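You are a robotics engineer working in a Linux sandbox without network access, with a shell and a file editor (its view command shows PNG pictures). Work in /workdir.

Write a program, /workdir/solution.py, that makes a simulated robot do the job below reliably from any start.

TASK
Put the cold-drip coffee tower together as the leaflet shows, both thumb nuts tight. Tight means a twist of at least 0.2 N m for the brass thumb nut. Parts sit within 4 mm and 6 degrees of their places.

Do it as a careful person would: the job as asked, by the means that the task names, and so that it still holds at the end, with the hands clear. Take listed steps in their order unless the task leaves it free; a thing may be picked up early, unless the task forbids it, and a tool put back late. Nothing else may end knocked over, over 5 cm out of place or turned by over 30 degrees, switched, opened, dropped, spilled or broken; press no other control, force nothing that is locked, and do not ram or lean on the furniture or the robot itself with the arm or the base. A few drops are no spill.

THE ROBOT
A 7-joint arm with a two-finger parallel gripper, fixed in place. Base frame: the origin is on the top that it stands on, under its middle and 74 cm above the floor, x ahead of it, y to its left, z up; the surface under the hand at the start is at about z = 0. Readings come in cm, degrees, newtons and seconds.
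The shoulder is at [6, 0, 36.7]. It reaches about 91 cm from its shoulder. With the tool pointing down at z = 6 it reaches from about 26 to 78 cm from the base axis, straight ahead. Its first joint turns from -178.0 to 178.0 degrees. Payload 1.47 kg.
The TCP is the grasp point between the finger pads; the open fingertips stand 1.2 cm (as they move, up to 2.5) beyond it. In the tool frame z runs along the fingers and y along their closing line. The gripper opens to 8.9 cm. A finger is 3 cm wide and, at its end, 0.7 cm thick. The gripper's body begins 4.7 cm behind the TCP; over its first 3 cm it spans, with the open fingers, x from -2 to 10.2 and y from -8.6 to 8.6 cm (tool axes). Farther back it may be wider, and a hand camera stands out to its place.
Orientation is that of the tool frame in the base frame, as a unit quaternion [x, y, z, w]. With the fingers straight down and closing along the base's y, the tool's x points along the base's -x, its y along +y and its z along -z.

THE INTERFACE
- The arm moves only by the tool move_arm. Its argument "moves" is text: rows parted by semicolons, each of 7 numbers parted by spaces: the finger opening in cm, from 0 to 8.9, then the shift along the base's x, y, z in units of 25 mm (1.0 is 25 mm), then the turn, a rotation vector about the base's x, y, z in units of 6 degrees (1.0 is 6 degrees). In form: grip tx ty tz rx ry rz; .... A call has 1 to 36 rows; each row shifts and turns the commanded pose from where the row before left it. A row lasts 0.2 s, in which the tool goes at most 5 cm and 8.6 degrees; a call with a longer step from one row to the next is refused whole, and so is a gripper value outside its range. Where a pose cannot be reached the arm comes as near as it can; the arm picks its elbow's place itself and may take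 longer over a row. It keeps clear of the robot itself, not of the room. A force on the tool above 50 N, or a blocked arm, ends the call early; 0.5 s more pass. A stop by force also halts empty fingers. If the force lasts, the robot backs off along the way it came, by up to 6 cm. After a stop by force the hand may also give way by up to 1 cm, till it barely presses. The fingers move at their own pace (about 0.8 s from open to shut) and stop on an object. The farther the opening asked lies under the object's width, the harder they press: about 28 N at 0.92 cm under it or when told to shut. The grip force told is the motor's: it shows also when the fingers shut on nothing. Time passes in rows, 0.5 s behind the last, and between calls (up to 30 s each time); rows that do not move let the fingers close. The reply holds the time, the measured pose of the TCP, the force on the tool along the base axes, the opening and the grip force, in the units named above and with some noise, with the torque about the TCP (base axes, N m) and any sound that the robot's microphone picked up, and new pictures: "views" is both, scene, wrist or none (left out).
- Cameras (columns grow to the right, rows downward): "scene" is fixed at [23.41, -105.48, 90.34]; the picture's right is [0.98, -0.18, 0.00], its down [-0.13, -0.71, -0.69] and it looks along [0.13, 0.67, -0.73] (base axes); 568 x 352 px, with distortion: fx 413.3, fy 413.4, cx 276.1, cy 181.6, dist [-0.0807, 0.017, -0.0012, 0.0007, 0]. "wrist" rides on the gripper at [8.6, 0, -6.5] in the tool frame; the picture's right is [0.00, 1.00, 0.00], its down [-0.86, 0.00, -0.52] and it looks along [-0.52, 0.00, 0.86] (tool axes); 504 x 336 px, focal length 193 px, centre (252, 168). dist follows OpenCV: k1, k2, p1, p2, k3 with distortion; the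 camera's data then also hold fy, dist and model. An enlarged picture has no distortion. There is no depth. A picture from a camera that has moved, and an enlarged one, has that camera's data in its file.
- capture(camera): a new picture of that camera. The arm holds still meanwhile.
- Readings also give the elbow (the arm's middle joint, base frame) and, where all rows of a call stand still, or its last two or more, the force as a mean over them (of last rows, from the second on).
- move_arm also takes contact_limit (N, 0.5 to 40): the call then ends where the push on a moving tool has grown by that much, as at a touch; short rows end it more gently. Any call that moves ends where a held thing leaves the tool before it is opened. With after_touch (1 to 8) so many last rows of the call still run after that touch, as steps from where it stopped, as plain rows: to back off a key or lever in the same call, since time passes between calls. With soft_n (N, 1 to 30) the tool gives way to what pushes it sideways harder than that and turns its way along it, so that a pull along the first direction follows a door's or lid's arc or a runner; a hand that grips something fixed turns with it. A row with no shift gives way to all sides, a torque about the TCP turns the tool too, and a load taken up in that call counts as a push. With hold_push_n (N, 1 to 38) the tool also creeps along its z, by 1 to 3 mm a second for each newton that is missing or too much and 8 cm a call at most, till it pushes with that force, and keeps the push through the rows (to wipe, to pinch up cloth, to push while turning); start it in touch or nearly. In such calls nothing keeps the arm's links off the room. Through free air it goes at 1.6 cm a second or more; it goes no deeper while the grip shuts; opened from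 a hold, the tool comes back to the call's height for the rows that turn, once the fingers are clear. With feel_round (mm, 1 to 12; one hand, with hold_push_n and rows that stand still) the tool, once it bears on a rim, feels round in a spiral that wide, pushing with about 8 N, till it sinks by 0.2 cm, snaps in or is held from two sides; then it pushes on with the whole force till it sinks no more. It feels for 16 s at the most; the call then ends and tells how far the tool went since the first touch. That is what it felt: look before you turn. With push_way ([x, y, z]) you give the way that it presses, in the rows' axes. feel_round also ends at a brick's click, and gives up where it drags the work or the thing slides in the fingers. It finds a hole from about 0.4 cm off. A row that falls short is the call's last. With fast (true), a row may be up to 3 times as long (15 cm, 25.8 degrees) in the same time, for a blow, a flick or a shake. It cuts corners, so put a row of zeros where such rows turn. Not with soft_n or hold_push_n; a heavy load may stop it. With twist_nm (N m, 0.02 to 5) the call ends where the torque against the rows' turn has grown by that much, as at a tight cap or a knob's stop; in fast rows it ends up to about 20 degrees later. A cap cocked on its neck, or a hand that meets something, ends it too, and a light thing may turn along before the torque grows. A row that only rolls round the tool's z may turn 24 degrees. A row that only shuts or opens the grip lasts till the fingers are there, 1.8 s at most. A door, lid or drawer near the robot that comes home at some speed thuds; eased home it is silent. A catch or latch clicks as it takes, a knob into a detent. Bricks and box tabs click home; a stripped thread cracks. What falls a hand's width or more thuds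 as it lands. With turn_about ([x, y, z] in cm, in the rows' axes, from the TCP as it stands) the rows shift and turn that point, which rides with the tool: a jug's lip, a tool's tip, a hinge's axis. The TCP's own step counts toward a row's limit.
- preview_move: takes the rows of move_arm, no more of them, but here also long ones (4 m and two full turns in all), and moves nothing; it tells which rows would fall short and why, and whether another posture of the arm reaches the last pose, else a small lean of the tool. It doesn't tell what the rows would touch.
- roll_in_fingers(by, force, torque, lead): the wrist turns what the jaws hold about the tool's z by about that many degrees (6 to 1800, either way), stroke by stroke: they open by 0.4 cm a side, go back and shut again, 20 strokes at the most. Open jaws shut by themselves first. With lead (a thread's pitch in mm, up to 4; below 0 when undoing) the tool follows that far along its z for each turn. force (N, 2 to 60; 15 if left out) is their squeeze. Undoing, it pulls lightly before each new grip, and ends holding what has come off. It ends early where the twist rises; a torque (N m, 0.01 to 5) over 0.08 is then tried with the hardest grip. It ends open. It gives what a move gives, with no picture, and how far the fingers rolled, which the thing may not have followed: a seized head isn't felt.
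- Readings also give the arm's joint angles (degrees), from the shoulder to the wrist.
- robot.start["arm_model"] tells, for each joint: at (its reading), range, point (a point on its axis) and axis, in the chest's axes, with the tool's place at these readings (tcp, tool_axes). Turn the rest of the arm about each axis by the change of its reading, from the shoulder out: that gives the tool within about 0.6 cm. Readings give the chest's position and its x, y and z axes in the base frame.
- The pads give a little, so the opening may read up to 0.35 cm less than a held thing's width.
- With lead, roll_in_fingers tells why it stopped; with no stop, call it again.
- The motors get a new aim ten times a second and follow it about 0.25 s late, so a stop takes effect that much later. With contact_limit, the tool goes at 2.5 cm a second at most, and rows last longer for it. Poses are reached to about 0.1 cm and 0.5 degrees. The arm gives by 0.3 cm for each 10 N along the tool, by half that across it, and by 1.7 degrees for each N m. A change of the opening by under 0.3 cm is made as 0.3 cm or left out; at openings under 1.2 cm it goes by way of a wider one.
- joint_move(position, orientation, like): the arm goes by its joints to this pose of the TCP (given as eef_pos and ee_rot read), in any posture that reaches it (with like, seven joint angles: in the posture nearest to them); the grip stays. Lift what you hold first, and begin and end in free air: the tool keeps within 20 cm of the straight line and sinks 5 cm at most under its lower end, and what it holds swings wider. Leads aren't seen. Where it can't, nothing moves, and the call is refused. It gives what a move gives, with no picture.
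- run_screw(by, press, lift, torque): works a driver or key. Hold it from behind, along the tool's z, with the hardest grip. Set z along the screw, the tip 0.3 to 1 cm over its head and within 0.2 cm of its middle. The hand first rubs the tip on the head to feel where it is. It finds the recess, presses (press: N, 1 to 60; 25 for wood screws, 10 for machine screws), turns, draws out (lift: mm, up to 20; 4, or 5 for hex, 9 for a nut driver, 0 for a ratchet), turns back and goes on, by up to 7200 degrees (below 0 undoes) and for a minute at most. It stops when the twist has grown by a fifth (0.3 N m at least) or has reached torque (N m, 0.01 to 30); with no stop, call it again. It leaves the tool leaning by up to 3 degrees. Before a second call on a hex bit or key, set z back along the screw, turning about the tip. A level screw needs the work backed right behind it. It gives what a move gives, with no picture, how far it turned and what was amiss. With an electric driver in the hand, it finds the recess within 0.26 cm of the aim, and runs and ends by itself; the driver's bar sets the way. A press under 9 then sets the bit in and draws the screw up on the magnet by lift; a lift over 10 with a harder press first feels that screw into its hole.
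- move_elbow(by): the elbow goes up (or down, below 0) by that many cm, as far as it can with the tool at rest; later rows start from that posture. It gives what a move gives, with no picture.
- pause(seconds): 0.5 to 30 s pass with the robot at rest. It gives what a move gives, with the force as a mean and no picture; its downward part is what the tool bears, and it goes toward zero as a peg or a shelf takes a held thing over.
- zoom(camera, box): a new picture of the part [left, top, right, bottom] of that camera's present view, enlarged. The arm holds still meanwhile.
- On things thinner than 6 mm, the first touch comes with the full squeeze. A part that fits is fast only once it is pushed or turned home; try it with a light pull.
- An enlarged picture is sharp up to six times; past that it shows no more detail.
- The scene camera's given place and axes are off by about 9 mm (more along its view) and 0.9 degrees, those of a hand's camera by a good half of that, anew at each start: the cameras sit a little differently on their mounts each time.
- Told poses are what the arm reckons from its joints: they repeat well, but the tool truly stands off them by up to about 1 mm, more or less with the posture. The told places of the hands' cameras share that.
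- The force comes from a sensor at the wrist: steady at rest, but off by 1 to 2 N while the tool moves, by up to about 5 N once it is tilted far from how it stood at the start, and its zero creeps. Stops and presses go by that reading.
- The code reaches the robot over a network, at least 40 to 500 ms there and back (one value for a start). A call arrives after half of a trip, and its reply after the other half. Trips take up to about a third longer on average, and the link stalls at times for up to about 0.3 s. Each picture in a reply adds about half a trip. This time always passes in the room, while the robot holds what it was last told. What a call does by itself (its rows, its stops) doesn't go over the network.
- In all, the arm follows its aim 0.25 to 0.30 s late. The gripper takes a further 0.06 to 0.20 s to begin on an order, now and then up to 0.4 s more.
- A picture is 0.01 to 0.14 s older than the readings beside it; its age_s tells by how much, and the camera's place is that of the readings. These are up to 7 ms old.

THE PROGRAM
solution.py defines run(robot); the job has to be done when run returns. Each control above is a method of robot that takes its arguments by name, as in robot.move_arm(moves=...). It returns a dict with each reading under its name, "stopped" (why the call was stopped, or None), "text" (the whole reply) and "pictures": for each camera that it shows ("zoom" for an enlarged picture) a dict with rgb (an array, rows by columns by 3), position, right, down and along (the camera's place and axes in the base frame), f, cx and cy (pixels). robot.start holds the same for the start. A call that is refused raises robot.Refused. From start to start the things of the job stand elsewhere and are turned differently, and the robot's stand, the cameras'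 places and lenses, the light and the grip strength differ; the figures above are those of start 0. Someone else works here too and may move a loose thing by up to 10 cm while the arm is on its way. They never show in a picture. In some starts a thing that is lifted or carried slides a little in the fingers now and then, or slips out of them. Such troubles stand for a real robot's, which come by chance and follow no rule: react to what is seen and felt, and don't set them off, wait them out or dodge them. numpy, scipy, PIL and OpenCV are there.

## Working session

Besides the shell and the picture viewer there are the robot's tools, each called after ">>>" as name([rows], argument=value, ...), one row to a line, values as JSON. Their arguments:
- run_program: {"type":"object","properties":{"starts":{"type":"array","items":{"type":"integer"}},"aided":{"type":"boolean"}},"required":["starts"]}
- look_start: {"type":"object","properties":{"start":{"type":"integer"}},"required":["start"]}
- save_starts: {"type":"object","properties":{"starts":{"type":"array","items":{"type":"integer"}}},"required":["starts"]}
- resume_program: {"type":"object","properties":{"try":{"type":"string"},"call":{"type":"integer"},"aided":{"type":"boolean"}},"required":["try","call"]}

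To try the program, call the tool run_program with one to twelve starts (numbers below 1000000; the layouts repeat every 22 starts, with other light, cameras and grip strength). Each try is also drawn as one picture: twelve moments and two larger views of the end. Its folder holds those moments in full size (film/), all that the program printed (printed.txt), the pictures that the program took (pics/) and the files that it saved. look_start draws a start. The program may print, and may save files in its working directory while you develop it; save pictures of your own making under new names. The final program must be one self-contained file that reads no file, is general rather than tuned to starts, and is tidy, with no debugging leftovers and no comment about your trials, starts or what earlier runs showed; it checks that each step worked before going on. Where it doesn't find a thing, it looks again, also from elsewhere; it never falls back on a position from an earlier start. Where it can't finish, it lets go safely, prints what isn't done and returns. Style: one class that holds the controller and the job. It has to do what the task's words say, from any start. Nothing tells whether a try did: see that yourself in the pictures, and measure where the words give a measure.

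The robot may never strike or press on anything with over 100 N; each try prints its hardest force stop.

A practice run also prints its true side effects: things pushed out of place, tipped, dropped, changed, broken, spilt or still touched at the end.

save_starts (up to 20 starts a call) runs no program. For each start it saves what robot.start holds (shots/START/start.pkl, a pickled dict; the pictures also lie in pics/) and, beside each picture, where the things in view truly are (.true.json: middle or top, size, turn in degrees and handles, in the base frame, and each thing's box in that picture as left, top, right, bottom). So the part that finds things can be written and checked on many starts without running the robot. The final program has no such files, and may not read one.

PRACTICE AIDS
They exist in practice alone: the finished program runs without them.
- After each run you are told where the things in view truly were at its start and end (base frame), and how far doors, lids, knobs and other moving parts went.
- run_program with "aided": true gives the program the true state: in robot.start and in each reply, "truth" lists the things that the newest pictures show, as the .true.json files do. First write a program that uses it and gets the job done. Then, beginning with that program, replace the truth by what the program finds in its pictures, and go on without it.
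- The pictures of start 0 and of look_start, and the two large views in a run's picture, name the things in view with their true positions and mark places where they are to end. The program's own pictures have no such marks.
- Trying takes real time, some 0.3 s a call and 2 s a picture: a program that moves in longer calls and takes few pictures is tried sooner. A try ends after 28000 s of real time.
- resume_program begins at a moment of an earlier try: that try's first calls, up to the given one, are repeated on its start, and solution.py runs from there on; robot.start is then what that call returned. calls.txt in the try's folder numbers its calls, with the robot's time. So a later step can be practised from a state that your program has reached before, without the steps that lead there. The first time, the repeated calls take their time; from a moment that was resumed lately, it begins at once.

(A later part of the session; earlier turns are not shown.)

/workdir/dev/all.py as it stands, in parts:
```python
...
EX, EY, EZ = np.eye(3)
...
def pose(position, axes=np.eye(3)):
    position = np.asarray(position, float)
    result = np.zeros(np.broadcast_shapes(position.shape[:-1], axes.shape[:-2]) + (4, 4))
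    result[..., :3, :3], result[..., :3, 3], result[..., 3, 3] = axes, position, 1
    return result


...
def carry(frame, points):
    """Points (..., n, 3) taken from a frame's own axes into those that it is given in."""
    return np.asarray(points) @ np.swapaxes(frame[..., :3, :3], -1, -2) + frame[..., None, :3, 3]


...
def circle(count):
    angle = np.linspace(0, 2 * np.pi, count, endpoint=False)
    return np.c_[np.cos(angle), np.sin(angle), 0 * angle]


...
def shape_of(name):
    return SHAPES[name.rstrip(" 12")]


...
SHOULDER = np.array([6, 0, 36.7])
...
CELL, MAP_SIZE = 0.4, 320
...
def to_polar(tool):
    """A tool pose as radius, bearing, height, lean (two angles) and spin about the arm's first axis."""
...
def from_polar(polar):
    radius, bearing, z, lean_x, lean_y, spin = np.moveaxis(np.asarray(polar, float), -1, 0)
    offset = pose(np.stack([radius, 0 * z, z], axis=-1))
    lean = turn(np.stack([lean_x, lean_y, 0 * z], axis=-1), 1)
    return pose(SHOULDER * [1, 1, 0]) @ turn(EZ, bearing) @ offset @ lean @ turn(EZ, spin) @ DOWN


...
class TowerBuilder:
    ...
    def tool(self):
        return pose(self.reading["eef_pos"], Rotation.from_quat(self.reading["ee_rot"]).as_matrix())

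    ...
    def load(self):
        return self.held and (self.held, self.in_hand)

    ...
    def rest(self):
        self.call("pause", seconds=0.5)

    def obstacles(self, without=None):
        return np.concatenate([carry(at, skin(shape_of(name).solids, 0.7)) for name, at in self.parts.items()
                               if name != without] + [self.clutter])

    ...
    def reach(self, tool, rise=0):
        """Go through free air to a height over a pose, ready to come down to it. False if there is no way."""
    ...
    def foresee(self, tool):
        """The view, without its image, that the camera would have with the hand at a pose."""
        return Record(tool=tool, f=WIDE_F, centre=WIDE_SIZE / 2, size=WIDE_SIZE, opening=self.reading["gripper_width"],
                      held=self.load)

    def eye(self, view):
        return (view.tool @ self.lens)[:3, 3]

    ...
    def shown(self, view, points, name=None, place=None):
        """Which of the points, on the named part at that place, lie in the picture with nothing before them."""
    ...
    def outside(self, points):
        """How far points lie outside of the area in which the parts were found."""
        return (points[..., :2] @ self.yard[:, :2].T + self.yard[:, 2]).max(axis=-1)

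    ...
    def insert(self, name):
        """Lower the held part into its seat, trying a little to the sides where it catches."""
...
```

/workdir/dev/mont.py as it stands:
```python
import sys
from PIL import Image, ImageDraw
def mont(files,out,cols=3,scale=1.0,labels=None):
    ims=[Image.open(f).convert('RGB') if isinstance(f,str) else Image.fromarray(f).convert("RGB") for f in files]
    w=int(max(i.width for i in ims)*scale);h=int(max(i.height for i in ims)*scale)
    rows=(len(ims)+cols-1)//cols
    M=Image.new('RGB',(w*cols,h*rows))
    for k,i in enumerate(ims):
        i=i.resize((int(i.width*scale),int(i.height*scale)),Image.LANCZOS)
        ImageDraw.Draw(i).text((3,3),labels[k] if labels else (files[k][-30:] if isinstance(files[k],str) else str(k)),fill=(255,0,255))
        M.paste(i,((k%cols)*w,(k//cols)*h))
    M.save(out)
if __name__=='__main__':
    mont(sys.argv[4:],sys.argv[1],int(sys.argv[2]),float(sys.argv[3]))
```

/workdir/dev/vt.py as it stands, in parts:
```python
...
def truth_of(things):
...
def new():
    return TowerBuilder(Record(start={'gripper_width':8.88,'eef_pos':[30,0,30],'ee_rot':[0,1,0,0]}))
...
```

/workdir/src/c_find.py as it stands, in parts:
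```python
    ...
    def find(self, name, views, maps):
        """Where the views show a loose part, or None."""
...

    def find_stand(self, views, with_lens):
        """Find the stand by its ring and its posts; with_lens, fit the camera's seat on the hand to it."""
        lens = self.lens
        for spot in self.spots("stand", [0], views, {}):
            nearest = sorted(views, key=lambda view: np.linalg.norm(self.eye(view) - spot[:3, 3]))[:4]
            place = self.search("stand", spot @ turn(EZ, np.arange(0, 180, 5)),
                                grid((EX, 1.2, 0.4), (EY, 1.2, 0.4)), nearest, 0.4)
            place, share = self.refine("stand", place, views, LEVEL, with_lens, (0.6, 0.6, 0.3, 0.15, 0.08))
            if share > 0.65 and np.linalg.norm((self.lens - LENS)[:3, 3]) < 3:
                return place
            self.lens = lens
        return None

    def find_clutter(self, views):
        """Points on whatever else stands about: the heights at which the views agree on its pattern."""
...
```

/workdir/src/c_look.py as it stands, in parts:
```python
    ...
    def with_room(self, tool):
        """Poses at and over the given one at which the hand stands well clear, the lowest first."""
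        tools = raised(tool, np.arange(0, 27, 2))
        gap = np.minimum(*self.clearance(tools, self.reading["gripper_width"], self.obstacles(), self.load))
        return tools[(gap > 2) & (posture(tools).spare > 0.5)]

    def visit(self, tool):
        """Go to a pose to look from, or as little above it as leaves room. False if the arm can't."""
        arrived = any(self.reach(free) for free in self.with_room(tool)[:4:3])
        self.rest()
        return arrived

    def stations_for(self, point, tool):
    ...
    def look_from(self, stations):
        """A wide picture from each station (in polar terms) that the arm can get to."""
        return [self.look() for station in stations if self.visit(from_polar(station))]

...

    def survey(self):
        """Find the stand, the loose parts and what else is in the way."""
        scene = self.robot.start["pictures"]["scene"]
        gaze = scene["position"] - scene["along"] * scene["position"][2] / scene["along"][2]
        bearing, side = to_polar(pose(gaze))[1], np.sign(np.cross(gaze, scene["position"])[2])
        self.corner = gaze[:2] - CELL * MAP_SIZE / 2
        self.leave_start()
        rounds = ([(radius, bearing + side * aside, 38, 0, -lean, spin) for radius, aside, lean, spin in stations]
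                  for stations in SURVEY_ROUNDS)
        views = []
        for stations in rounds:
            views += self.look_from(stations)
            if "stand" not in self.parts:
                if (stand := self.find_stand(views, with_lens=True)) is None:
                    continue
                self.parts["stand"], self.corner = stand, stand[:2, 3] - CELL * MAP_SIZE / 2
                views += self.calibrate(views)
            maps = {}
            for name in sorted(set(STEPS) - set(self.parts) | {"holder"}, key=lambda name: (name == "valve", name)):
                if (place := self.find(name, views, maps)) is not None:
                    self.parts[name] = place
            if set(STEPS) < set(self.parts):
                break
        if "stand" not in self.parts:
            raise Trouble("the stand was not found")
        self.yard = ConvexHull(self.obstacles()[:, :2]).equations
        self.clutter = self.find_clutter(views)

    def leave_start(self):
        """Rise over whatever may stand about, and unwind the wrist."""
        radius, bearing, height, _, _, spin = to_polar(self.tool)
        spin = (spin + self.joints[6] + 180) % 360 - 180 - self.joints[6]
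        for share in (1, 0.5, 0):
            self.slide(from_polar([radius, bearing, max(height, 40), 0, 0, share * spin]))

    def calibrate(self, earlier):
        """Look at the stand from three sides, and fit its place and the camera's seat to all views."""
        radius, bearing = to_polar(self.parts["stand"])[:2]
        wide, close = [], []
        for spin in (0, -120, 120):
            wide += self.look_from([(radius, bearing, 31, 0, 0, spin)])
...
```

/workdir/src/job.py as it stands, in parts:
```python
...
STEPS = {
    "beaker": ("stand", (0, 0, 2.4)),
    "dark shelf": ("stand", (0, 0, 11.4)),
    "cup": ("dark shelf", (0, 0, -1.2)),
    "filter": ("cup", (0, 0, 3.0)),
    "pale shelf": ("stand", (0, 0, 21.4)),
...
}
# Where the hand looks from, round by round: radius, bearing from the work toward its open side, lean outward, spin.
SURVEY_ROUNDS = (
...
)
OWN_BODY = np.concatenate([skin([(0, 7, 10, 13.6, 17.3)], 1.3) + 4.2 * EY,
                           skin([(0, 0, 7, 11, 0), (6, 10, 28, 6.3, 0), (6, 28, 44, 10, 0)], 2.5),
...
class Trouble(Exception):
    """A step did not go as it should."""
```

```bash
cd /workdir && cat src/c_job.py dev/hook.py dev/sum.sh dev/build.py
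```

```text
    # ---- handling

    def take(self, name, plan):
        """Pick a part up as planned. False if it has moved meanwhile or is not got at, so that a new plan is needed."""
        width, before = plan.grip.width, self.parts[name]
        room = self.clearance(raised(plan.tool, np.arange(0, HOVER)), width + 0.9, self.obstacles(without=name))[0].min()
        opening = width + np.clip(2 * room - 0.3, 0.9, 2)
        self.failed.append(plan.tool)
        self.set_grip(min(opening, self.grip))
        if not self.reach(plan.tool, HOVER):
            return False
        self.set_grip(opening)
        if not (above := self.inspect(name)):
            self.relocate(name, before)
            return False
        seen, moved = self.parts[name], twist_between(before, self.parts[name])
        if np.linalg.norm(moved[:3]) > min(room, 0.7) + 0.15 or np.linalg.norm(moved[3:]) > 5:
            self.failed.pop()
            return False
        tool = seen @ inverse(before) @ plan.tool
        if not self.can_follow(self.line(tool, 1.0)):
            return False
        self.slide(raised(tool, HOVER - 0.5))
        arrived = self.slide(tool, 0.5, contact_limit=5)
        beside = self.inspect(name)
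        if not (arrived and beside and np.linalg.norm((self.parts[name] - seen)[:3, 3]) < 0.4):
            self.slide(raised(tool, HOVER))
            return False
        place, _ = self.refine(name, self.parts[name], [above, beside], np.r_[self.freedom(name, seen), [UPWARD]], hold=0.3)
        self.set_grip(width - 1.2)
        if not max(width - 0.55, 0.05) < self.reading["gripper_width"] < width + 0.35:
            self.set_grip(opening)
            self.shift(HOVER * EZ)
            return False
        self.failed.pop()
        place = place @ inverse(seen) @ tool @ inverse(plan.grip.pose)
        self.held, self.width, self.in_hand = name, width, inverse(self.tool) @ place
        del self.parts[name]
        self.measure_held(standing=True)
        path = raised(self.aim, np.arange(0, HOVER + 0.1, 1))
        gap = self.clearance(path, width, self.obstacles(), self.load)[0]
        blocked = np.flatnonzero(gap < min(gap[0] - 0.3, 0.5))
        self.follow(path[:max(blocked[0] - 1, 3)] if len(blocked) else path)
        return True

    def let_go(self, place):
        """Open the fingers and draw the hand up off the part, which stays at place."""
        name, self.held = self.held, None
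        self.parts[name] = place
        self.set_grip(self.width + 1.2)
        self.shift(HOVER * EZ)

    def put_aside(self):
        """Set the held part on the table where there is room."""
        places = self.free_places(self.held, self.measure_held())
        place = self.choose_place(raised(places, 0.3), (0, HOVER))
        self.travel(place @ inverse(self.in_hand), HOVER)
        self.measure_held()
        self.slide(raised(place, 0.9) @ inverse(self.in_hand), 1.0)
        self.slide(raised(place, -0.5) @ inverse(self.in_hand), 0.2, contact_limit=4)
        self.let_go(raised(place, -0.3))

    def fetch(self, name, detours_only=False):
        """Pick a part up in a way that suits its seat, first moving it to where that can be done if need be."""
        patience = 12
        for _ in range(10):
            plan = Record(cost=np.inf) if detours_only else self.choose_grasp(name, self.seats(name), rises_of(name))
            detour = self.plan_detour(name) if plan.cost > patience else plan
            direct = plan.cost <= detour.cost + patience / 2
            if not np.isfinite(min(plan.cost, detour.cost)):
                raise Trouble(f"there is no way to take the {name}")
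            if self.take(name, plan if direct else detour):
                if direct or detours_only:
                    return
                self.put_aside()
                patience *= 3
        raise Trouble(f"the {name} could not be picked up")

    def plan_detour(self, name):
        return self.choose_grasp(name, self.free_places(name, self.parts[name]), (0, HOVER))

    def align(self, goal):
        """Bring the held part to a nearby pose as exactly as the arm's steps allow, and give its place."""
        for _ in range(5):
            place = self.measure_held()
            error = twist_between(place, goal)
            if np.abs(error[3:]).max() > 0.5:
                self.slide(goal @ inverse(self.in_hand), 1.0)
            elif np.abs(error[:3] / [1, 1, 3]).max() > 0.055:
                self.shift(error[:3], 1.0)
            else:
                return place
        return self.measure_held()

    # ---- the job

    def seats(self, name):
        """The poses, all alike, that a part is to have in the tower."""
        base, offset = STEPS[name]
        return self.parts[base] @ pose(offset) @ turns_of(name)

    def in_seat(self, name, rise=0):
        """Whether a part, as last measured, is in its seat or no more than rise over it."""
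        middle = [shape_of(name).height / 2 * EZ]
        x, y, z = (carry(self.parts[name], middle) - carry(self.seats(name)[0], middle))[0]
        tilt = np.degrees(np.arccos(min(self.parts[name][2, 2], 1)))
        return np.linalg.norm([x, y, z - np.clip(z, 0, rise)]) < 0.4 and tilt < 6 + 10 * rise

    def sight_seat(self, name):
        """Carry the held part up to its seat, and measure from there what it goes onto."""
        for second_try in (False, True):
            if second_try:
                self.find_tower()
            mouth = raised(self.choose_place(self.seats(name), rises_of(name)), kind_of(name).entry)
            stations = self.stations_for(mouth[:3, 3], raised(mouth, 3) @ inverse(self.in_hand))
            if any(self.visit(station) and self.inspect(STEPS[name][0], mouth[:3, 3]) for station in stations):
                return
        raise Trouble(f"the seat of the {name} is not to be seen")

    def insert(self, name):
        """Lower the held part into its seat, trying a little to the sides where it catches."""
        part = kind_of(name)
        self.sight_seat(name)
        self.measure_held()
        target, height = self.choose_place(self.seats(name), rises_of(name)), part.entry + 0.6
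        self.travel(raised(target, part.drop) @ inverse(self.in_hand), part.entry + 2 - part.drop)
        self.slide(raised(target, height) @ inverse(self.in_hand), 1.0)
        for aside in [0 * EX, *(0.1 * circle(5)), *(0.2 * circle(7))]:
            above = self.align(pose(aside) @ raised(target, height))[2, 3] - target[2, 3] - part.drop
            top = self.tool[2, 3]
            self.shift(-(above + 0.15) * EZ, 0.15, contact_limit=3.5)
            short = above - (top - self.tool[2, 3])
            if short < np.clip((part.entry - part.drop) / 2, 0.3, 0.7):
                self.let_go(raised(target, part.thread))
                return
            height = part.drop + short + 0.6
            self.shift(0.6 * EZ)
        self.shift((part.entry + 2 - height) * EZ, 0.5)
        raise Trouble(f"the {name} does not go into its seat")

    def tighten(self, name):
        """Turn a nut that is on its stud down, and tell whether it got tight."""
        nut, grip, seat = kind_of(name), grips_for(name)[0].pose, self.seats(name)[0]
        self.parts[name] = pose([*self.parts[name][:2, 3], max(self.parts[name][2, 3], seat[2, 3])])
        tools = raised(self.seats(name), nut.thread) @ grip
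        tool = tools[self.strain(name, tools, nut.width, nut.width + 1.2, (0, 4)).argmin()]
        self.set_grip(nut.width + 1.2)
        self.travel(tool, 4)
        tight = False
        if self.inspect(name) and self.slide(pose([*self.parts[name][:2, 3], tool[2, 3]], tool[:3, :3]), 0.4, contact_limit=5):
            tight = any("torque" in str(self.call("roll_in_fingers", by=1000, torque=0.23, lead=LEAD)["stopped"])
                        for _ in range(3))
            self.call("roll_in_fingers", by=45, force=60, torque=0.4, lead=LEAD)
            self.parts[name] = pose([*self.parts[name][:2, 3], seat[2, 3]])
            self.set_grip(nut.width + 1.2)
        self.shift(HOVER * EZ)
        return tight

    def check(self, name):
        """Tell whether a part that was put into the tower sits in its seat."""
        seat = self.parts[name]
        if not self.review(name):
            try:
                self.relocate(name, seat)
            except Trouble:
                print(f"The {name} is hidden; it was felt to go home and lies nowhere else.")
                self.parts[name] = seat
        return self.in_seat(name)

    def recover(self, name):
        """Find a part that was not seen or has slipped away: in the tower if it was lost over its seat, or on the table."""
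        near, seat = self.parts["stand"] if self.lost is None else self.lost, self.seats(name)[0]
        if np.linalg.norm((near - seat)[:2, 3]) < 2:
            self.parts[name] = seat
            self.shift(HOVER * EZ)
            if self.review(name):
                return
        self.relocate(name, near)

    def fit(self, name):
        """Put one part in its place, trying again after each mishap."""
        thread = kind_of(name).thread
        for _ in range(6):
            try:
                if self.held:
                    self.put_aside()
                if name not in self.parts:
                    self.recover(name)
                if not self.in_seat(name, thread):
                    self.fetch(name)
                    self.insert(name)
                tight = not thread or self.tighten(name)
                if self.check(name) and tight:
                    middle = shape_of(name).height / 2 * EZ
                    self.parts[name] = pose([*carry(self.parts[name], [middle])[0, :2], self.seats(name)[0, 2, 3]],
                                            self.seats(name)[0, :3, :3])
                    return
                print(f"Trying again: the {name} is not home.")
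            except Trouble as trouble:
                print(f"Trying again: {trouble}.")
        raise Trouble(f"the {name} could not be fitted")

    def gather(self):
        """Bring within easy reach any part to which the growing tower would bar the way."""
        loose, later = dict(self.parts), {}
        for name in STEPS:
            if name in loose:
                later[name] = self.plan_detour(name).cost
            self.parts[name] = self.seats(name)[0]
        self.parts = loose
        for name, cost in later.items():
            if cost > 15 and self.plan_detour(name).cost < cost - 5:
                try:
                    self.fetch(name, detours_only=True)
                    self.put_aside()
                except Trouble as trouble:
                    print(f"Leaving the {name} for later: {trouble}.")

    def build(self):
        if not self.parts:
            self.survey()
            self.gather()
        for name in STEPS:
            if name not in self.done:
                self.fit(name)
                self.done.append(name)

    def withdraw(self):
        """Set down whatever is still in the hand, and take the hand well away from the work."""
        with contextlib.suppress(Trouble):
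            if self.held:
                self.put_aside()
        with contextlib.suppress(Trouble):
            if self.held:
                self.shift(-self.aim[2, 3] * EZ, 0.4, contact_limit=4)
                self.let_go(self.tool @ self.in_hand)
            self.visit(raised(self.aim, 6))

    def work(self):
        try:
            self.build()
        except Trouble as trouble:
            print(f"Giving up: {trouble}.")
        self.withdraw()
        left = [name for name in STEPS if name not in self.done]
        print(f"Not done: {', '.join(left)}." if left else "The tower is together and both nuts are tight.")


def run(robot):
    TowerBuilder(robot).work()
# development instrumentation, appended to the program by build.py
import pickle as _pk, time as _time, traceback as _tb, os as _os, json as _json
_NAMES={'coffee tower stand':'stand','clear beaker':'beaker','dark shelf':'dark shelf','amber grounds cup':'cup','coffee filter':'filter','pale shelf':'pale shelf','blue water tank':'tank','wooden tank lid':'lid','brass drip valve':'valve','brass thumb nut':'nut','wooden valve holder':'holder'}
class _Proxy:
    def __init__(s,robot,n=0): s._r=robot; s.n=n; s.start=robot.start; s.Refused=robot.Refused; s.log=open('log.txt','w'); s.truth=robot.start.get('truth'); s.t0=_time.time(); s.raw=open('raw.txt','w'); s.pic=None; s.j=[]
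    def __getattr__(s,name):
        def f(**kw):
            s.n+=1
            try: r=getattr(s._r,name)(**kw)
            except s._r.Refused as e:
                s.say('REFUSED',name,_f(kw.get('like',[]),0),'from',_f(s.j,0)); raise
            if r.get('truth'): s.truth=r['truth']
            s.j=r.get('joint angles',s.j)
            a={k:(v if k!='moves' else f'{v.count(";")+1} rows {v.split(";")[-1]}') for k,v in kw.items()}
            print(s.n,name,a,{k:r.get(k) for k in ('time','eef_pos','contact_force','moment','gripper_width','gripper_force','joint angles','stopped') if r.get(k) is not None},r['text'] if name in('roll_in_fingers',) or 'sound' in r['text'] or 'would fall short' in r else '',file=s.raw,flush=True)
            if r.get('stopped') and name!='roll_in_fingers' and not (kw.get('contact_limit')==3.5): s.say('  stopped:',name,r['stopped'].replace('the force on the tool changed by as much as was asked','touch')[:70].split(';')[0],r['eef_pos'])
            if name=='roll_in_fingers': s.say('  roll',r['fingers rolled'],r['eef_pos'][2],'torque' in str(r['stopped']))
            for k in r:
                if 'sound' in k or 'heard' in k: s.say('  SOUND',r[k])
            if 'would fall short' in r: s.say('  short:',r['text'][:260].replace('\n',' '))
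            return r
        return f
    def say(s,*a): print(f'[{s.n} {_time.time()-s.t0:.0f}s]',*a,file=s.log,flush=True)
def _f(a,d=2): return '['+' '.join(f'{v:.{d}f}' for v in np.ravel(a))+']'
def _wrap(name,after):
    orig=getattr(TowerBuilder,name,None)
    if orig is None: return
    def f(self,*a,**k):
        old=Record(parts=dict(self.parts),in_hand=self.in_hand,tool=self.tool,t=_time.time(),held=self.held)
        r=orig(self,*a,**k); m=after(self,old,r,*a,**k)
        if m: self.robot.say(name,m)
        return r
    setattr(TowerBuilder,name,f)
def _state(s): return {k:v for k,v in s.__dict__.items() if k not in('robot','reading','align')}
def _ck(s,tag): _pk.dump((s.robot.n,_state(s)),open(f'ck_{s.robot.n}_{tag.replace(" ","")}.pkl','wb'))
_ref=TowerBuilder.refine
def _refine(s,name,place,views,freedom,*a,**k):
    r=_ref(s,name,place,views,freedom,*a,**k); s.robot.last=r
    if len(views)<=3 and views and views[-1].f>200:
        _os.makedirs('fit',exist_ok=True)
        vs=[Record(**{**v.__dict__,'image':cv2.imencode('.png',v.image.astype(np.uint8))[1],'fields':{}}) for v in views]
        _pk.dump(dict(name=name,start=place,place=r[0],share=r[1],views=vs,freedom=freedom,state=_state(s),truth=s.robot.truth),open(f'fit/{s.robot.n:04d}_{name.replace(" ","")}.pkl','wb'))
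    return r
TowerBuilder.refine=_refine
_fc=TowerBuilder.find_clutter
def _clut(s,views):
    _pk.dump((s.robot.start.get('truth'),_state(s),[Record(**{**v.__dict__,'image':v.image.astype(np.uint8),'fields':{}}) for v in views]),open('survey.pkl','wb')); return _fc(s,views)
TowerBuilder.find_clutter=_clut
_wrap('survey',lambda s,o,r:(_ck(s,'survey'),f'lens {_f(twist_between(LENS,s.lens))} missing {set(STEPS)-set(s.parts)} clutter {len(s.clutter)}')[1])
_wrap('choose_grasp',lambda s,o,r,n,*a,**k:f'{n} cost {r.cost:.1f} {_time.time()-o.t:.0f}s '+(f'pick {_f(to_polar(r.tool),0)} w{r.grip.width} grip {_f(r.grip.pose[:3,3],1)}' if np.isfinite(r.cost) else '') if r.cost>7 else '')
def _ins(s,o,r,n,*a):
    t=twist_between(o.parts[n],s.parts[n]); e=_terr(s,n,s.parts[n])
    if (a and s.robot.last[1]<.7) or e or s.robot.last[1]<.65 or np.abs(t[:3]).max()>.25: return f'{n} {bool(r)} q{s.robot.last[1]:.2f} {_f(t[[0,1,5]])}{e}'
_wrap('inspect',_ins)
_wrap('relocate',lambda s,o,r,n,*a:f'{n} {_f(s.parts[n][:3,3])}')
def _terr(s,n,T):
    c=carry(T,[[0,0,{'valve':4.35,'lid':1.0}.get(n,shape_of(n).height/2)]])[0]; ts=[t for t in s.robot.truth or [] if _NAMES.get(t['name'])==n.rstrip(' 12')]
    if not ts: return ''
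    t=min(ts,key=lambda t:np.linalg.norm(t['centre']-c)); e=c-t['centre']; ti=np.degrees(np.arccos(min(T[2,2],1)))-t.get('tilt',0)
    return f' TRUTH-ERR {_f(e,1)} tilt {ti:.0f}' if np.abs(e).max()>.25 or abs(ti)>2.5 else ''
def _mh(s,o,r,*a,**k):
    t=twist_between(o.in_hand,s.in_hand); e=_terr(s,s.held,r)
    if e or s.robot.last[1]<.65 or np.abs(t[:3]).max()>.15 or np.abs(t[3:]).max()>1: return f'q{s.robot.last[1]:.2f} {_f(t)} w{s.reading["gripper_width"]}{e}'
_wrap('measure_held',_mh)
_wrap('find_tower',lambda s,o,r:_f(twist_between(o.parts['stand'],s.parts['stand'])))
_wrap('take',lambda s,o,r,n,*a:f'{n} {r} F{s.reading["gripper_force"]}' if not r or n=='beaker' else '')
_wrap('put_aside',lambda s,o,r:f'{o.held} at {_f(to_polar(s.parts[o.held])[:3],0)}')
_wrap('review',lambda s,o,r,n:f'{n} {r} q{s.robot.last[1]:.2f} {_f(twist_between(o.parts[n],s.parts[n]))}{_terr(s,n,s.parts[n])}' if not r or s.robot.last[1]<.7 or _terr(s,n,s.parts[n]) or np.abs(twist_between(o.parts[n],s.parts[n])/[1,1,1,15,15,15]).max()>.15 else '')
_wrap('align',lambda s,o,r,g:f'{_f(twist_between(g,r))}' if np.abs(twist_between(g,r)/[1,1,3,8,8,8]).max()>.08 else '')
_wrap('reach',lambda s,o,r,t,*a:'' if r else f'FAILED {_f(to_polar(t),0)}')
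_wrap('can_follow',lambda s,o,r,*a:'' if r else 'NO')
_ins0=TowerBuilder.insert
def _insert(s,name):
    n=[0]; al=s.align
    def a(g): n[0]+=1; return al(g)
    s.align=a
    try: return _ins0(s,name)
    finally:
        del s.align
        if n[0]>1: s.robot.say('insert tries',n[0])
TowerBuilder.insert=_insert
_fit=TowerBuilder.fit
def _fit2(s,name):
    _ck(s,name); s.robot.say('=====',name,'t',s.reading['time']); return _fit(s,name)
TowerBuilder.fit=_fit2
_ti=Trouble.__init__
def _tinit(e,*a): _ti(e,*a); _P and _P[0].say('TROUBLE',*a,_f(_P[1].tool[:3,3],0))
Trouble.__init__=_tinit; _P=[]
def run(robot):
    b=TowerBuilder(_Proxy(robot)); _P[:]=[b.robot,b]
    if robot.start.get('time',0)>0:
        b.robot.n,st=_pk.load(open(open('/workdir/dev/resume').read().strip(),'rb')); b.__dict__.update(st); b.aim=st.get('aim',b.tool)
    try: b.work()
    except Exception: b.robot.say(_tb.format_exc()); _ck(b,'crash')
    b.robot.say('END',b.done,'t',b.reading['time'])
#!/bin/bash
# sum.sh RUN [from-pattern]: the log without routine lines
for d in /workdir/runs/$1*; do echo "## $(basename $d)"; sed -n "/${2:-.}/,\$p" $d/log.txt | grep -v "^    \|Traceback\|^$" | sed -e 's/ -\?0\.00/ 0/g; s/^\[\([0-9]*\) [0-9]*s\]/\1/; s/move_arm stopped in //; s/===== /=/' | awk '{ if ($2 ~ /^=/ || $2=="roll") { printf "%s%s", ($2=="roll" ? $3 ($5=="True"?"T":"") : $1 $2 ($3=="t"?"":$3)), " "; nl=1 } else { if (nl) printf "\n"; nl=0; if ($2==last && ++rep>2) next; if ($2!=last) rep=0; last=$2; print substr($0,1,'${W:-130}') } }' | head -${N:-45}; done
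import sys
ORDER=('geo','hand','job','c_head','c_motion','c_vision','c_find','c_look','c_plan','c_job')
s=''.join(open(f'/workdir/src/{n}.py').read() for n in ORDER)
if sys.argv[1:]!=['final']:
    s+='\n'+open('/workdir/dev/hook.py').read()
    for f in sys.argv[1:]: s+='\n'+open(f).read()
open('/workdir/solution.py','w').write(s)
```

```bash
cd /workdir && cat dev/t_side.py; echo ------; cat dev/t_plan.py; echo -----; cat dev/t_ref.py; ls dev; cat dev/vt.py
```

```text
import sys; sys.path.insert(0,'/workdir/dev')
from vt import *
for s in sorted(int(d) for d in os.listdir('/workdir/shots')):
    st=pickle.load(open(f'/workdir/shots/{s}/start.pkl','rb')); sc=st['pictures']['scene']; sc={k:np.array(v) for k,v in sc.items() if k in('position','along')}
    gaze=sc['position']-sc['along']*sc['position'][2]/sc['along'][2]; b=to_polar(pose(gaze))[1]
    th=json.load(open(f'/workdir/shots/{s}/pics/000_scene.true.json'))['things']; P=truth_of(th)
    bs=[to_polar(T)[1]-b for n,T in P.items()]; leaf=[t for t in th if t['name']=='leaflet']
    rel=(np.degrees(np.arctan2(sc['along'][1],sc['along'][0]))-b+180)%360-180
    tcp=to_polar(pose(st['eef_pos']))
    print(s,'gaze r %.0f b %.0f'%tuple(to_polar(pose(gaze))[:2]),'side',np.sign(np.cross(gaze,sc['position'])[2]),'look dir rel %.0f'%rel,'parts %.0f..%.0f'%(min(bs),max(bs)),'stand %.0f'%(to_polar(P['stand'])[1]-b),'leaflet',[round(to_polar(pose(t['centre']))[1]-b) for t in leaf],'hand r %.0f b %.0f'%(tcp[0],tcp[1]-b), 'axis yaw',[ (t['yaw']) for t in th if t['name']=='wooden valve holder'])
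------
import sys; sys.path.insert(0,'/workdir/dev')
from vt import *
_f=lambda a,d=0:'['+' '.join(f'{v:.{d}f}' for v in np.ravel(a))+']'
def setup(s):
    v=new(); th=json.load(open(f'/workdir/shots/{s}/pics/000_scene.true.json'))['things']; v.parts=truth_of(th)
    if v.parts['valve'][2,2]<.2: v.parts['valve'][2,3]=0.15
    v.yard=ConvexHull(v.obstacles()[:,:2]).equations
    return v
def show(r): return f'{r.cost:.1f} '+(f'pick {_f(to_polar(r.tool))} w{r.grip.width} grip {_f(r.grip.pose[:3,3],1)}' if np.isfinite(r.cost) else '')
def aside(v,n,d):
    v.held,v.width,v.in_hand=n,d.grip.width,inverse(d.grip.pose); P=v.parts.pop(n); v.parts[n]=v.choose_place(v.free_places(n,P),(0,7)); v.held=None
if __name__=='__main__':
  for s in map(int,sys.argv[1:]):
    v=setup(s); out=[]; t0=time.time()
    loose=dict(v.parts); barred=[]
    for n in STEPS:
        if n in loose and (c:=v.plan_detour(n).cost)>15: barred.append((n,c))
        v.parts[n]=v.seats(n)[0]
    v.parts=loose; t1=time.time()
    for n,c in barred:
        d=v.plan_detour(n); out.append(f'  GATHER {n} later {c:.1f} now '+show(d))
        if d.cost<c-5: aside(v,n,d)
    for n in STEPS:
        if n not in v.parts: out.append('  no '+n); v.parts[n]=v.seats(n)[0]; continue
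        for k in range(2):
            r=v.choose_grasp(n,v.seats(n),rises_of(n)); tag=''
            if r.cost>=12 and k==0:
                d=v.plan_detour(n)
                if r.cost>d.cost+6: tag=f'DETOUR({r.cost:.0f})'; r=d
            if r.cost>7 or k or tag: out.append(f'  {n} {tag} '+show(r))
            if not tag: break
            aside(v,n,r)
        v.parts[n]=v.seats(n)[0]
    print('start',s,round(t1-t0),round(time.time()-t1),'s'+''.join('\n'+o for o in out),flush=True)
-----
import sys,re; sys.path.insert(0,'/workdir/dev')
from vt import *
num=lambda t:np.array([float(x) for x in t.replace(',',' ').split()])
def feats(a,b):
    J=np.linspace(a,b,25); F=arm_frames(J); T=F[-1]; out=[]
    m=[]
    for joint,first,second,radius in LINKS:
        c=carry(F[joint],np.linspace(first,second,8)); m.append(np.linalg.norm((c-MAST)[...,:2],axis=-1).min()-radius)
    hand=carry(T,skin(HAND_SOLIDS,1.5))
    up=carry(F[2],np.linspace([0,0,-29.3],[0,0,0],10)); fore=carry(F[4],np.linspace([0,0,-30],[0,0,-8],10))
    d=lambda p,q:np.linalg.norm(p[:,:,None]-q[:,None],axis=-1).min()
    wr=carry(F[5],np.linspace([0,0,0],[-7.6,0,0],4))
    line=np.linspace(T[0,:3,3],T[-1,:3,3],25)
    return f'mast {min(m):.1f}(L{np.argmin(m)}) hand-upper {d(hand,up):.1f} hand-fore {d(hand,fore):.1f} wrist-upper {d(wr,up):.1f} sink {min(T[0,2,3],T[-1,2,3])-T[:,2,3].min():.1f} dev {np.linalg.norm(T[:,:3,3]-line,axis=1).max():.0f} j4max {J[:,3].max():.0f}',min(m)
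seen=set(); ok=[]
for f in sorted(glob.glob('/workdir/runs/02[4-9]*/log.txt')):
    for l in open(f):
        m=re.search(r'REFUSED joint_move \[([^\]]*)\] from \[([^\]]*)\]',l)
        if m and m.group(0) not in seen:
            seen.add(m.group(0)); b,a=num(m.group(1)),num(m.group(2)); print(f[18:-8],a.astype(int),b.astype(int),feats(a,b)[0])
    j=None
    for l in open(f.replace('log','raw')):
        m=re.search(r"'joint angles': \[([^\]]*)\]",l)
        if m:
            k=num(m.group(1))
            if 'joint_move' in l[:18] and j is not None:
                like=num(re.search(r"'like': \[([^\]]*)\]",l).group(1)); ok.append((j,k,like,f[18:-8]+':'+l.split()[0]))
            j=k
pickle.dump(ok,open('/tmp/ok.pkl','wb'))
print(len(ok),'accepted; far from like:')
for j,k,like,t in sorted(ok,key=lambda o:-np.abs(o[1]-o[2]).max())[:8]: print(t,j.astype(int),like.astype(int),k.astype(int))
__pycache__
all.py
build.py
bundle.py
dims.py
exp1.py
fv.py
fz.py
hook.py
kin.py
lib0.py
mont.py
ov.py
plan.py
resume
stats.py
sum.sh
t_find.py
t_held.py
t_ik.py
t_null.py
t_p2.py
t_pl.py
t_plan.py
t_pole.py
t_ref.py
t_side.py
t_st.py
t_v.py
t_v13.py
undefined.py
vt.py
x_arm.py
x_dims.py
x_jm.py
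x_ref.py
x_torque.py
import sys,pickle,json,glob,time,os
sys.path.insert(0,'/workdir/dev')
from mont import mont
ORDER=('geo','hand','job','c_head','c_motion','c_vision','c_find','c_look','c_plan','c_job')
src=''.join(open(f'/workdir/src/{n}.py').read() for n in ORDER if os.path.exists(f'/workdir/src/{n}.py'))
exec(compile(src,'/workdir/dev/all.py','exec')); open('/workdir/dev/all.py','w').write(src)
NAMES={'coffee tower stand':'stand','clear beaker':'beaker','dark shelf':'dark shelf','amber grounds cup':'cup','coffee filter':'filter','pale shelf':'pale shelf','blue water tank':'tank','wooden tank lid':'lid','brass drip valve':'valve','brass thumb nut':'nut','wooden valve holder':'holder'}
def truth_of(things):
    out={};k=0
    for t in things:
        n=NAMES.get(t['name'])
        if not n: continue
        if n=='nut': k+=1; n=f'nut {k}'
        c=np.array(t['centre'],float)
        if n=='valve': out[n]=pose(c)@turn(EZ,t['yaw']+VOFF)@turn(EY,t['tilt'])@pose([0,0,-4.35])
        else: out[n]=pose(c-[0,0,t['size'][2]/2 if c[2]-t['size'][2]/2>.15 else c[2]])@turn(EZ,t['yaw'])
    return out
VOFF=-90
def new():
    return TowerBuilder(Record(start={'gripper_width':8.88,'eef_pos':[30,0,30],'ee_rot':[0,1,0,0]}))
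def draw(v,view,items,k=1):
    im=cv2.resize(view.image.astype(np.uint8),None,fx=k,fy=k,interpolation=cv2.INTER_CUBIC)
    for n,T in items:
        for p in v.edges(n,T,view,.25)[1]: cv2.circle(im,(int((p[0]*k-.5)*8),int((p[1]*k-.5)*8)),5,(255,0,255),-1,cv2.LINE_AA,3)
    return im
```

```bash
cd /workdir && python3 dev/t_side.py; ls runs; ls runs/024_start6
```

```text
0 gaze r 40 b -33 side -1.0 look dir rel 112 parts -30..8 stand -9 leaflet [] hand r 46 b -12 axis yaw [-40.0]
1 gaze r 34 b 28 side 1.0 look dir rel -172 parts -13..59 stand 9 leaflet [] hand r 47 b 31 axis yaw [-175.0]
2 gaze r 45 b -80 side 1.0 look dir rel -144 parts -6..90 stand 16 leaflet [] hand r 44 b 52 axis yaw [95.0]
3 gaze r 41 b 36 side 1.0 look dir rel -166 parts -17..29 stand -7 leaflet [-43] hand r 47 b -27 axis yaw []
4 gaze r 33 b -31 side 1.0 look dir rel -159 parts -16..51 stand 10 leaflet [-29] hand r 33 b -28 axis yaw []
5 gaze r 43 b -27 side 1.0 look dir rel -148 parts -7..70 stand 1 leaflet [] hand r 33 b 45 axis yaw [131.0]
6 gaze r 17 b -8 side -1.0 look dir rel 177 parts -26..77 stand -2 leaflet [] hand r 33 b 54 axis yaw [140.0]
7 gaze r 34 b -30 side 1.0 look dir rel -165 parts -16..72 stand 8 leaflet [] hand r 46 b 58 axis yaw [140.0]
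8 gaze r 55 b 29 side 1.0 look dir rel -55 parts -13..43 stand 5 leaflet [-33] hand r 40 b -35 axis yaw []
9 gaze r 40 b 27 side 1.0 look dir rel 178 parts -12..56 stand 6 leaflet [] hand r 50 b 58 axis yaw [-175.0]
10 gaze r 44 b 18 side 1.0 look dir rel -140 parts -11..67 stand 5 leaflet [-25] hand r 40 b -5 axis yaw []
11 gaze r 37 b 21 side 1.0 look dir rel -159 parts -4..60 stand -4 leaflet [] hand r 39 b 34 axis yaw [-175.0]
12 gaze r 26 b -88 side 1.0 look dir rel -132 parts 6..114 stand 7 leaflet [] hand r 48 b 36 axis yaw []
13 gaze r 39 b -10 side -1.0 look dir rel -180 parts -25..64 stand -9 leaflet [] hand r 38 b 27 axis yaw [139.0]
15 gaze r 33 b -5 side 1.0 look dir rel -140 parts 0..58 stand 12 leaflet [-14] hand r 40 b -4 axis yaw []
16 gaze r 53 b 23 side 1.0 look dir rel -67 parts -14..54 stand 5 leaflet [] hand r 41 b -45 axis yaw []
17 gaze r 42 b -23 side 1.0 look dir rel -162 parts -25..76 stand 3 leaflet [] hand r 37 b 46 axis yaw [140.0]
18 gaze r 40 b -23 side 1.0 look dir rel -70 parts -9..80 stand 13 leaflet [] hand r 40 b 14 axis yaw [140.0]
19 gaze r 44 b 21 side 1.0 look dir rel -149 parts -16..51 stand 15 leaflet [] hand r 38 b 33 axis yaw [-175.0]
002_start1
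003_start1
004_start1
005_start1
006_start1
007_start18
008_start18
009_start0
009_start13
009_start15
009_start16
009_start3
009_start8
010_start0
010_start10
010_start12
010_start9
011_start12
011_start18
011_start2
011_start6
012_start12
013_start11
013_start12
013_start2
013_start6
014_start12
015_start12
015_start2
016_start2
016_start6
017_start2
018_start2
019_start2
020_start11
020_start12
020_start2
020_start6
021_start11
022_start1
022_start12
022_start2
022_start6
023_start12
024_start0
024_start12
024_start13
024_start17
024_start3
024_start6
024_start7
024_start9
025_start0
calls.txt
ck_142_cup.pkl
ck_193_filter.pkl
ck_228_paleshelf.pkl
ck_279_nut1.pkl
ck_323_nut2.pkl
ck_388_tank.pkl
ck_421_lid.pkl
ck_455_valve.pkl
ck_52_beaker.pkl
ck_52_survey.pkl
ck_86_darkshelf.pkl
film
film.png
fit
log.txt
pics
printed.txt
raw.txt
solution.py
survey.pkl
```

```bash
cd /workdir && N=28 dev/sum.sh 024_start17 "=== valve"; N=30 dev/sum.sh 024_start0 "=== valve"
```

```text
## 024_start17
507=valve 
507 choose_grasp valve cost 13.1 3s pick [27 69 3 43 10 87] w2.2 grip [-2.1 0.0 7.8]
507 choose_grasp valve cost 10.0 3s pick [27 69 3 43 10 87] w2.2 grip [-2.1 0.0 7.8]
535 REFUSED joint_move [11 59 -17 73 -74 154 108] from [-4 18 -9 96 -37 118 54]
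537 REFUSED joint_move [7 63 -10 69 -73 157 114] from [-19 18 9 96 -39 121 57]
539 REFUSED joint_move [11 59 -17 73 -74 154 108] from [-18 17 8 91 -41 126 53]
542 reach FAILED [44 -18 33 -83 94 -139]
542 TROUBLE there is no free way for the arm [37 -22 44]
544 reach FAILED [39 -44 4 -1 -42 -1]
544 TROUBLE there is no free way for the arm [37 -22 44]
546 reach FAILED [39 -44 4 -1 -42 -1]
546 TROUBLE there is no free way for the arm [37 -22 44]
548 reach FAILED [39 -44 4 -1 -42 -1]
548 TROUBLE there is no free way for the arm [37 -22 44]
550 reach FAILED [39 -44 4 -1 -42 -1]
550 TROUBLE there is no free way for the arm [37 -22 44]
552 reach FAILED [36 -45 4 -11 -41 -15]
552 TROUBLE there is no free way for the arm [37 -22 44]
552 TROUBLE the valve could not be fitted [37 -22 44]
554 reach FAILED [36 -45 4 -11 -41 -15]
554 TROUBLE there is no free way for the arm [37 -22 44]
556   stopped: row 5: touch [37.34, -22.42, 31.83]
557   SOUND thud
560 END ['beaker', 'dark shelf', 'cup', 'filter', 'pale shelf', 'nut 1', 'nut 2', 'tank', 'lid'] t 1103.8
## 024_start0
490=valve 
500 inspect valve False q0.22 [0.00 0 0] TRUTH-ERR [-4.3 -0.1 -0.1] tilt 0
517 relocate valve [50.82 -16.61 0.15]
517 take valve False F0.1
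532 inspect valve True q0.64 [0.03 0.19 0.75]
538 REFUSED joint_move [-36 -15 0 149 -33 -2 -6] from [-60 19 19 140 -79 -28 28]
539 REFUSED joint_move [-35 -3 3 137 -25 5 -13] from [-60 19 19 140 -79 -28 28]
540 REFUSED joint_move [-35 -3 3 137 -25 5 -13] from [-60 19 19 140 -79 -28 28]
541 reach FAILED [49 -45 43 -27 19 52]
542 REFUSED joint_move [-37 -3 4 135 -25 7 -13] from [-60 19 19 140 -79 -28 28]
543 REFUSED joint_move [-37 -3 4 135 -25 7 -13] from [-60 19 19 140 -79 -28 28]
544 REFUSED joint_move [-37 -3 4 135 -25 7 -13] from [-60 19 19 140 -79 -28 28]
546 reach FAILED [49 -45 49 -27 19 52]
548 REFUSED joint_move [-22 -1 -10 140 -13 -7 -40] from [-40 24 -1 144 -56 -41 -8]
549 REFUSED joint_move [-22 -1 -10 140 -13 -7 -40] from [-40 24 -1 144 -56 -41 -8]
550 REFUSED joint_move [-22 -1 -10 140 -13 -7 -40] from [-40 24 -1 144 -56 -41 -8]
551 reach FAILED [46 -32 43 -23 25 39]
552 REFUSED joint_move [-24 -1 -9 139 -13 -5 -40] from [-40 24 -1 144 -56 -41 -8]
553 REFUSED joint_move [-24 -1 -9 139 -13 -5 -40] from [-40 24 -1 144 -56 -41 -8]
554 REFUSED joint_move [-24 -1 -9 139 -13 -5 -40] from [-40 24 -1 144 -56 -41 -8]
562 measure_held q0.50 [0.03 0.10 0.10 0 -0.14 0] w2.16 TRUTH-ERR [0.3 0.0 0.3] tilt -3
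566 measure_held q0.66 [0.11 -0.02 0.20 0 -0.28 0] w2.16 TRUTH-ERR [0.4 -0.0 0.1] tilt -3
569 measure_held q0.66 [0.09 -0.01 0 0 0.50 0] w2.16 TRUTH-ERR [0.4 -0.0 0.0] tilt -3
582 align [0.16 0.08 -0.02 0.33 -1.00 -0.10]
586 measure_held q0.65 [-0.04 0 0.03 0 -0.20 0] w2.16 TRUTH-ERR [0.6 0.0 -0.0] tilt -4
589 measure_held q0.66 [0.06 0 -0.04 0 0.52 0] w2.16 TRUTH-ERR [0.7 0.0 -0.1] tilt -6
593 measure_held q0.63 [0.12 0 -0.09 0 0.97 0] w2.16 TRUTH-ERR [0.8 0.1 -0.1] tilt -5
605 align [0.04 0.02 -0.02 0.17 -0.68 0]
610 measure_held q0.64 [0.11 -0.01 -0.07 0 0.82 0] w2.16 TRUTH-ERR [1.0 0.0 -0.2] tilt -7
614 measure_held q0.62 [-0.05 0 0.03 0 -0.22 0] w2.16 TRUTH-ERR [1.0 0.1 -0.2] tilt -10
```

```bash
cd /workdir && time python3 dev/t_plan.py 0 1 2 3 4 5 6 7 8 9 > /tmp/p1.txt & cd /workdir && python3 dev/t_plan.py 10 11 12 13 15 16 17 18 19 > /tmp/p2.txt; wait; cat /tmp/p1.txt /tmp/p2.txt
```

```text
start 0 10 10 s
  GATHER valve later inf now 16.7 pick [79 -49 3 -9 -21 -55] w2.2 grip [-2.3 -0.0 8.4]
start 1 8 10 s
  beaker DETOUR(inf) 0.5 pick [74 25 6 -4 -9 -23] w5.8 grip [-0.1 0.0 6.2]
  beaker  1.0 pick [65 30 6 -0 -0 3] w5.8 grip [0.0 0.0 5.9]
start 2 8 7 s
start 3 8 7 s
  dark shelf  7.8 pick [68 18 3 5 -40 7] w5.6 grip [-6.8 0.0 2.9]
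  cup  8.8 pick [83 26 7 -0 -50 -0] w5.0 grip [-0.4 0.0 7.1]
start 4 7 9 s
  beaker DETOUR(inf) 0.7 pick [74 -23 6 0 -10 2] w5.8 grip [-0.1 0.0 6.2]
  beaker  1.0 pick [59 -28 6 -0 0 -5] w5.8 grip [0.0 0.0 5.9]
start 5 10 10 s
  dark shelf  9.2 pick [80 -37 3 -17 -25 -33] w5.6 grip [6.3 0.0 2.9]
start 6 5 5 s
start 7 7 5 s
  dark shelf  7.8 pick [72 -29 3 30 -26 49] w5.6 grip [-6.8 0.0 2.9]
start 8 8 6 s
  cup  7.4 pick [81 21 7 13 -58 13] w5.0 grip [-0.4 0.0 6.9]
start 9 5 6 s
  beaker DETOUR(inf) 2.2 pick [83 19 6 -2 -40 -3] w5.8 grip [-0.3 0.0 6.5]
  beaker  1.0 pick [53 15 6 -0 -0 21] w5.8 grip [0.0 0.0 5.9]
  cup  7.3 pick [76 29 7 -1 -10 -5] w5.0 grip [-0.1 0.0 6.9]
start 10 8 5 s
start 11 8 6 s
  cup  7.4 pick [76 28 7 -19 -57 -19] w5.0 grip [-0.4 0.0 6.9]
start 12 5 6 s
start 13 9 7 s
  valve  10.4 pick [43 42 3 -20 -3 -83] w2.2 grip [-1.8 -0.0 9.8]
start 15 8 6 s
  dark shelf  10.3 pick [72 2 3 38 -14 70] w5.6 grip [-6.8 0.0 2.9]
start 16 8 7 s
  beaker DETOUR(inf) 6.0 pick [84 26 6 5 -50 5] w5.8 grip [-0.3 0.0 6.4]
  beaker  1.0 pick [45 45 6 -0 -0 0] w5.8 grip [0.0 0.0 5.9]
start 17 13 13 s
  beaker DETOUR(inf) 1.0 pick [77 -27 6 0 -20 1] w5.8 grip [-0.2 0.0 6.3]
  beaker  1.0 pick [53 -38 6 -0 0 -19] w5.8 grip [0.0 0.0 5.9]
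  valve  15.2 pick [26 69 3 40 12 89] w2.2 grip [-2.4 0.0 7.9]
start 18 6 7 s
start 19 6 6 s
real	2m29.555s
user	2m34.410s
sys	0m3.551s
```

```bash
cd /workdir && cp -r src src_bak5 && python3 - <<'EOF'
import re
def sub(path, old, new):
    s=open(path).read(); assert s.count(old)==1,(path,old,s.count(old)); open(path,'w').write(s.replace(old,new))

# survey
s=open('src/job.py').read()
a=s.index('# Where the hand looks from'); b=s.index('OWN_BODY =')
s=s[:a]+'''# Where the hand looks from, in polar terms, with bearings counted from the spot that the scene camera aims at.
AHEAD = [(38, -14, 38, 0, -10, 0), (45, 0, 38, 0, -10, 0), (38, 14, 38, 0, -10, 0), (71, 12, 38, 0, -31, 0),
         (64, 4, 38, 0, -31, 0), (71, -4, 38, 0, -31, 0), (64, -12, 38, 0, -31, 0)]
ASIDE = [(64, 24, 38, 0, -31, 0), (45, 28, 38, 0, -10, 0), (38, 42, 38, 0, -10, 0), (45, 56, 38, 0, -10, 0),
         (38, 70, 38, 0, -10, 0), (42, 85, 38, 0, -10, 0), (36, 100, 38, 0, -10, 0)]
AGAIN = [(76, 5, 38, 0, -40, 0), (60, 9, 38, 0, 0, 90), (36, 20, 38, 0, 0, -60), (55, 35, 38, 0, 0, 60),
         (50, 60, 38, 0, 0, 60), (34, 80, 38, 0, 0, 0), (45, 110, 38, 0, 0, 0)]
'''+s[b:]
open('src/job.py','w').write(s)

s=open('src/c_look.py').read()
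a=s.index('    def survey(self):'); b=s.index('    def leave_start')
s=s[:a]+'''    def survey(self):
        """Find the stand, the loose parts and what else is in the way, straying only a little from ground seen to be open."""
        scene = self.robot.start["pictures"]["scene"]
        gaze = scene["position"] - scene["along"] * scene["position"][2] / scene["along"][2]
        ahead, open_ground = to_polar(pose(gaze)) * np.eye(6)[1], [gaze, self.tool[:3, 3], 0 * EZ, SHOULDER]
        self.corner = gaze[:2] - CELL * MAP_SIZE / 2
        self.leave_start()
        views, stations, waiting = [], AHEAD + ahead, np.zeros((0, 6))
        for pattern in (ASIDE, AGAIN):
            waiting = np.r_[waiting, pattern + ahead, np.multiply(pattern, [1, -1, 1, 1, 1, -1]) + ahead]
            while True:
                if len(stations):
                    views += self.look_from(stations)
                    self.find_all(views)
                found = [at[:3, 3] for name, at in self.parts.items() if name != "valve"]
                self.yard = ConvexHull(np.array(open_ground + found)[:, :2]).equations
                near = self.outside(from_polar(waiting)[:, :3, 3]) < 15
                stations, waiting = waiting[near], waiting[~near]
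                if not len(stations):
                    break
            if set(STEPS) < set(self.parts):
                break
        if "stand" not in self.parts:
            raise Trouble("the stand was not found")
        self.yard = ConvexHull(self.obstacles()[:, :2]).equations
        self.clutter = self.find_clutter(views)

    def find_all(self, views):
        """Find the parts afresh. The first time that the stand is seen, closer views of it are added."""
        if "stand" not in self.parts:
            if (stand := self.find_stand(views)) is None:
                return
            self.parts["stand"], self.corner = stand, stand[:2, 3] - CELL * MAP_SIZE / 2
            views += self.calibrate(views)
        self.parts, maps = {"stand": self.parts["stand"]}, {}
        for name in sorted([*STEPS, "holder"], key=lambda name: (name == "valve", name)):
            if (place := self.find(name, views, maps)) is not None:
                self.parts[name] = place

'''+s[b:]
open('src/c_look.py','w').write(s)
sub('src/c_find.py','''    def find_stand(self, views, with_lens):
        """Find the stand by its ring and its posts; with_lens, fit the camera's seat on the hand to it."""''','''    def find_stand(self, views):
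        """Find the stand by its ring and its posts, and fit the camera's seat on the hand to it."""''')
sub('src/c_find.py','LEVEL, with_lens, (0.6','LEVEL, True, (0.6')
sub('src/c_look.py','''        arrived = any(self.reach(free) for free in self.with_room(tool)[:4:3])
        self.rest()
        return arrived
''','''        arrived = any(self.reach(free) for free in self.with_room(tool)[:4:3])
        self.rest()
        return arrived
''')
EOF
cat > dev/t_cov.py <<'EOF'
import sys; sys.path.insert(0,'/workdir/dev')
from vt import *
for s in sorted(int(d) for d in os.listdir('/workdir/shots')):
    st=pickle.load(open(f'/workdir/shots/{s}/start.pkl','rb')); sc=st['pictures']['scene']; sc={k:np.array(v) for k,v in sc.items() if k in('position','along')}
    gaze=sc['position']-sc['along']*sc['position'][2]/sc['along'][2]
    th=json.load(open(f'/workdir/shots/{s}/pics/000_scene.true.json'))['things']; P=truth_of(th)
    v=new(); ahead=to_polar(pose(gaze))*np.eye(6)[1]; og=[gaze,np.array(st['eef_pos']),0*EZ,SHOULDER]
    stations=AHEAD+ahead; waiting=np.r_[ASIDE+ahead,np.multiply(ASIDE,[1,-1,1,1,1,-1])+ahead]; cnt={n:0 for n in P}; rounds=[]; alls=[]
    while len(stations):
        rounds.append(len(stations)); alls+=list(stations)
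        for T in from_polar(stations):
            w=v.foresee(T); e=v.eye(w)
            for n,at in P.items():
                c=carry(at,[[0,0,7.9 if n=='valve' else shape_of(n).height*(n!='stand')]])[0]
                if v.shown(w,c+1.5*circle(6)).mean()>.6 and np.linalg.norm((c-e)[:2])<1.3*(e[2]-c[2]): cnt[n]+=1
        v.yard=ConvexHull(np.array(og+[P[n][:3,3] for n in P if cnt[n]>=2 and n!='valve'])[:,:2]).equations
        near=v.outside(from_polar(waiting)[:,:3,3])<15; stations,waiting=waiting[near],waiting[~near]
    v.yard=ConvexHull(np.array([T[:3,3] for T in P.values()]+[0*EZ])[:,:2]).equations
    b=np.array(alls)[:,1]-ahead[1]
    print(s,rounds,'bearings %.0f..%.0f'%(b.min(),b.max()),'max out %.0f'%v.outside(from_polar(alls)[:,:3,3]).max(),{n:c for n,c in cnt.items() if c<4})
EOF
python3 dev/t_cov.py
```

```text
0 [7, 3] bearings -42..14 max out 16 {}
1 [7, 6] bearings -28..56 max out 12 {}
2 [7, 5, 2] bearings -14..100 max out 16 {}
3 [7, 4] bearings -42..28 max out 17 {}
4 [7, 5] bearings -42..42 max out 16 {}
5 [7, 5, 1] bearings -28..70 max out 15 {}
6 [7, 7, 1] bearings -42..85 max out 18 {}
7 [7, 6] bearings -28..70 max out 9 {}
8 [7, 6] bearings -42..42 max out 19 {'valve': 3}
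9 [7, 6] bearings -28..70 max out 12 {}
10 [7, 6, 2] bearings -28..85 max out 14 {}
11 [7, 5] bearings -14..70 max out 11 {}
12 [7, 5] bearings -14..70 max out 20 {'tank': 3, 'lid': 1}
13 [7, 8] bearings -42..70 max out 16 {}
15 [7, 3, 2] bearings -14..70 max out 25 {}
16 [7, 7, 2] bearings -56..70 max out 30 {}
17 [7, 6, 1] bearings -42..70 max out 13 {'valve': 3}
18 [7, 6, 2] bearings -28..100 max out 14 {}
19 [7, 7] bearings -28..70 max out 12 {}
```

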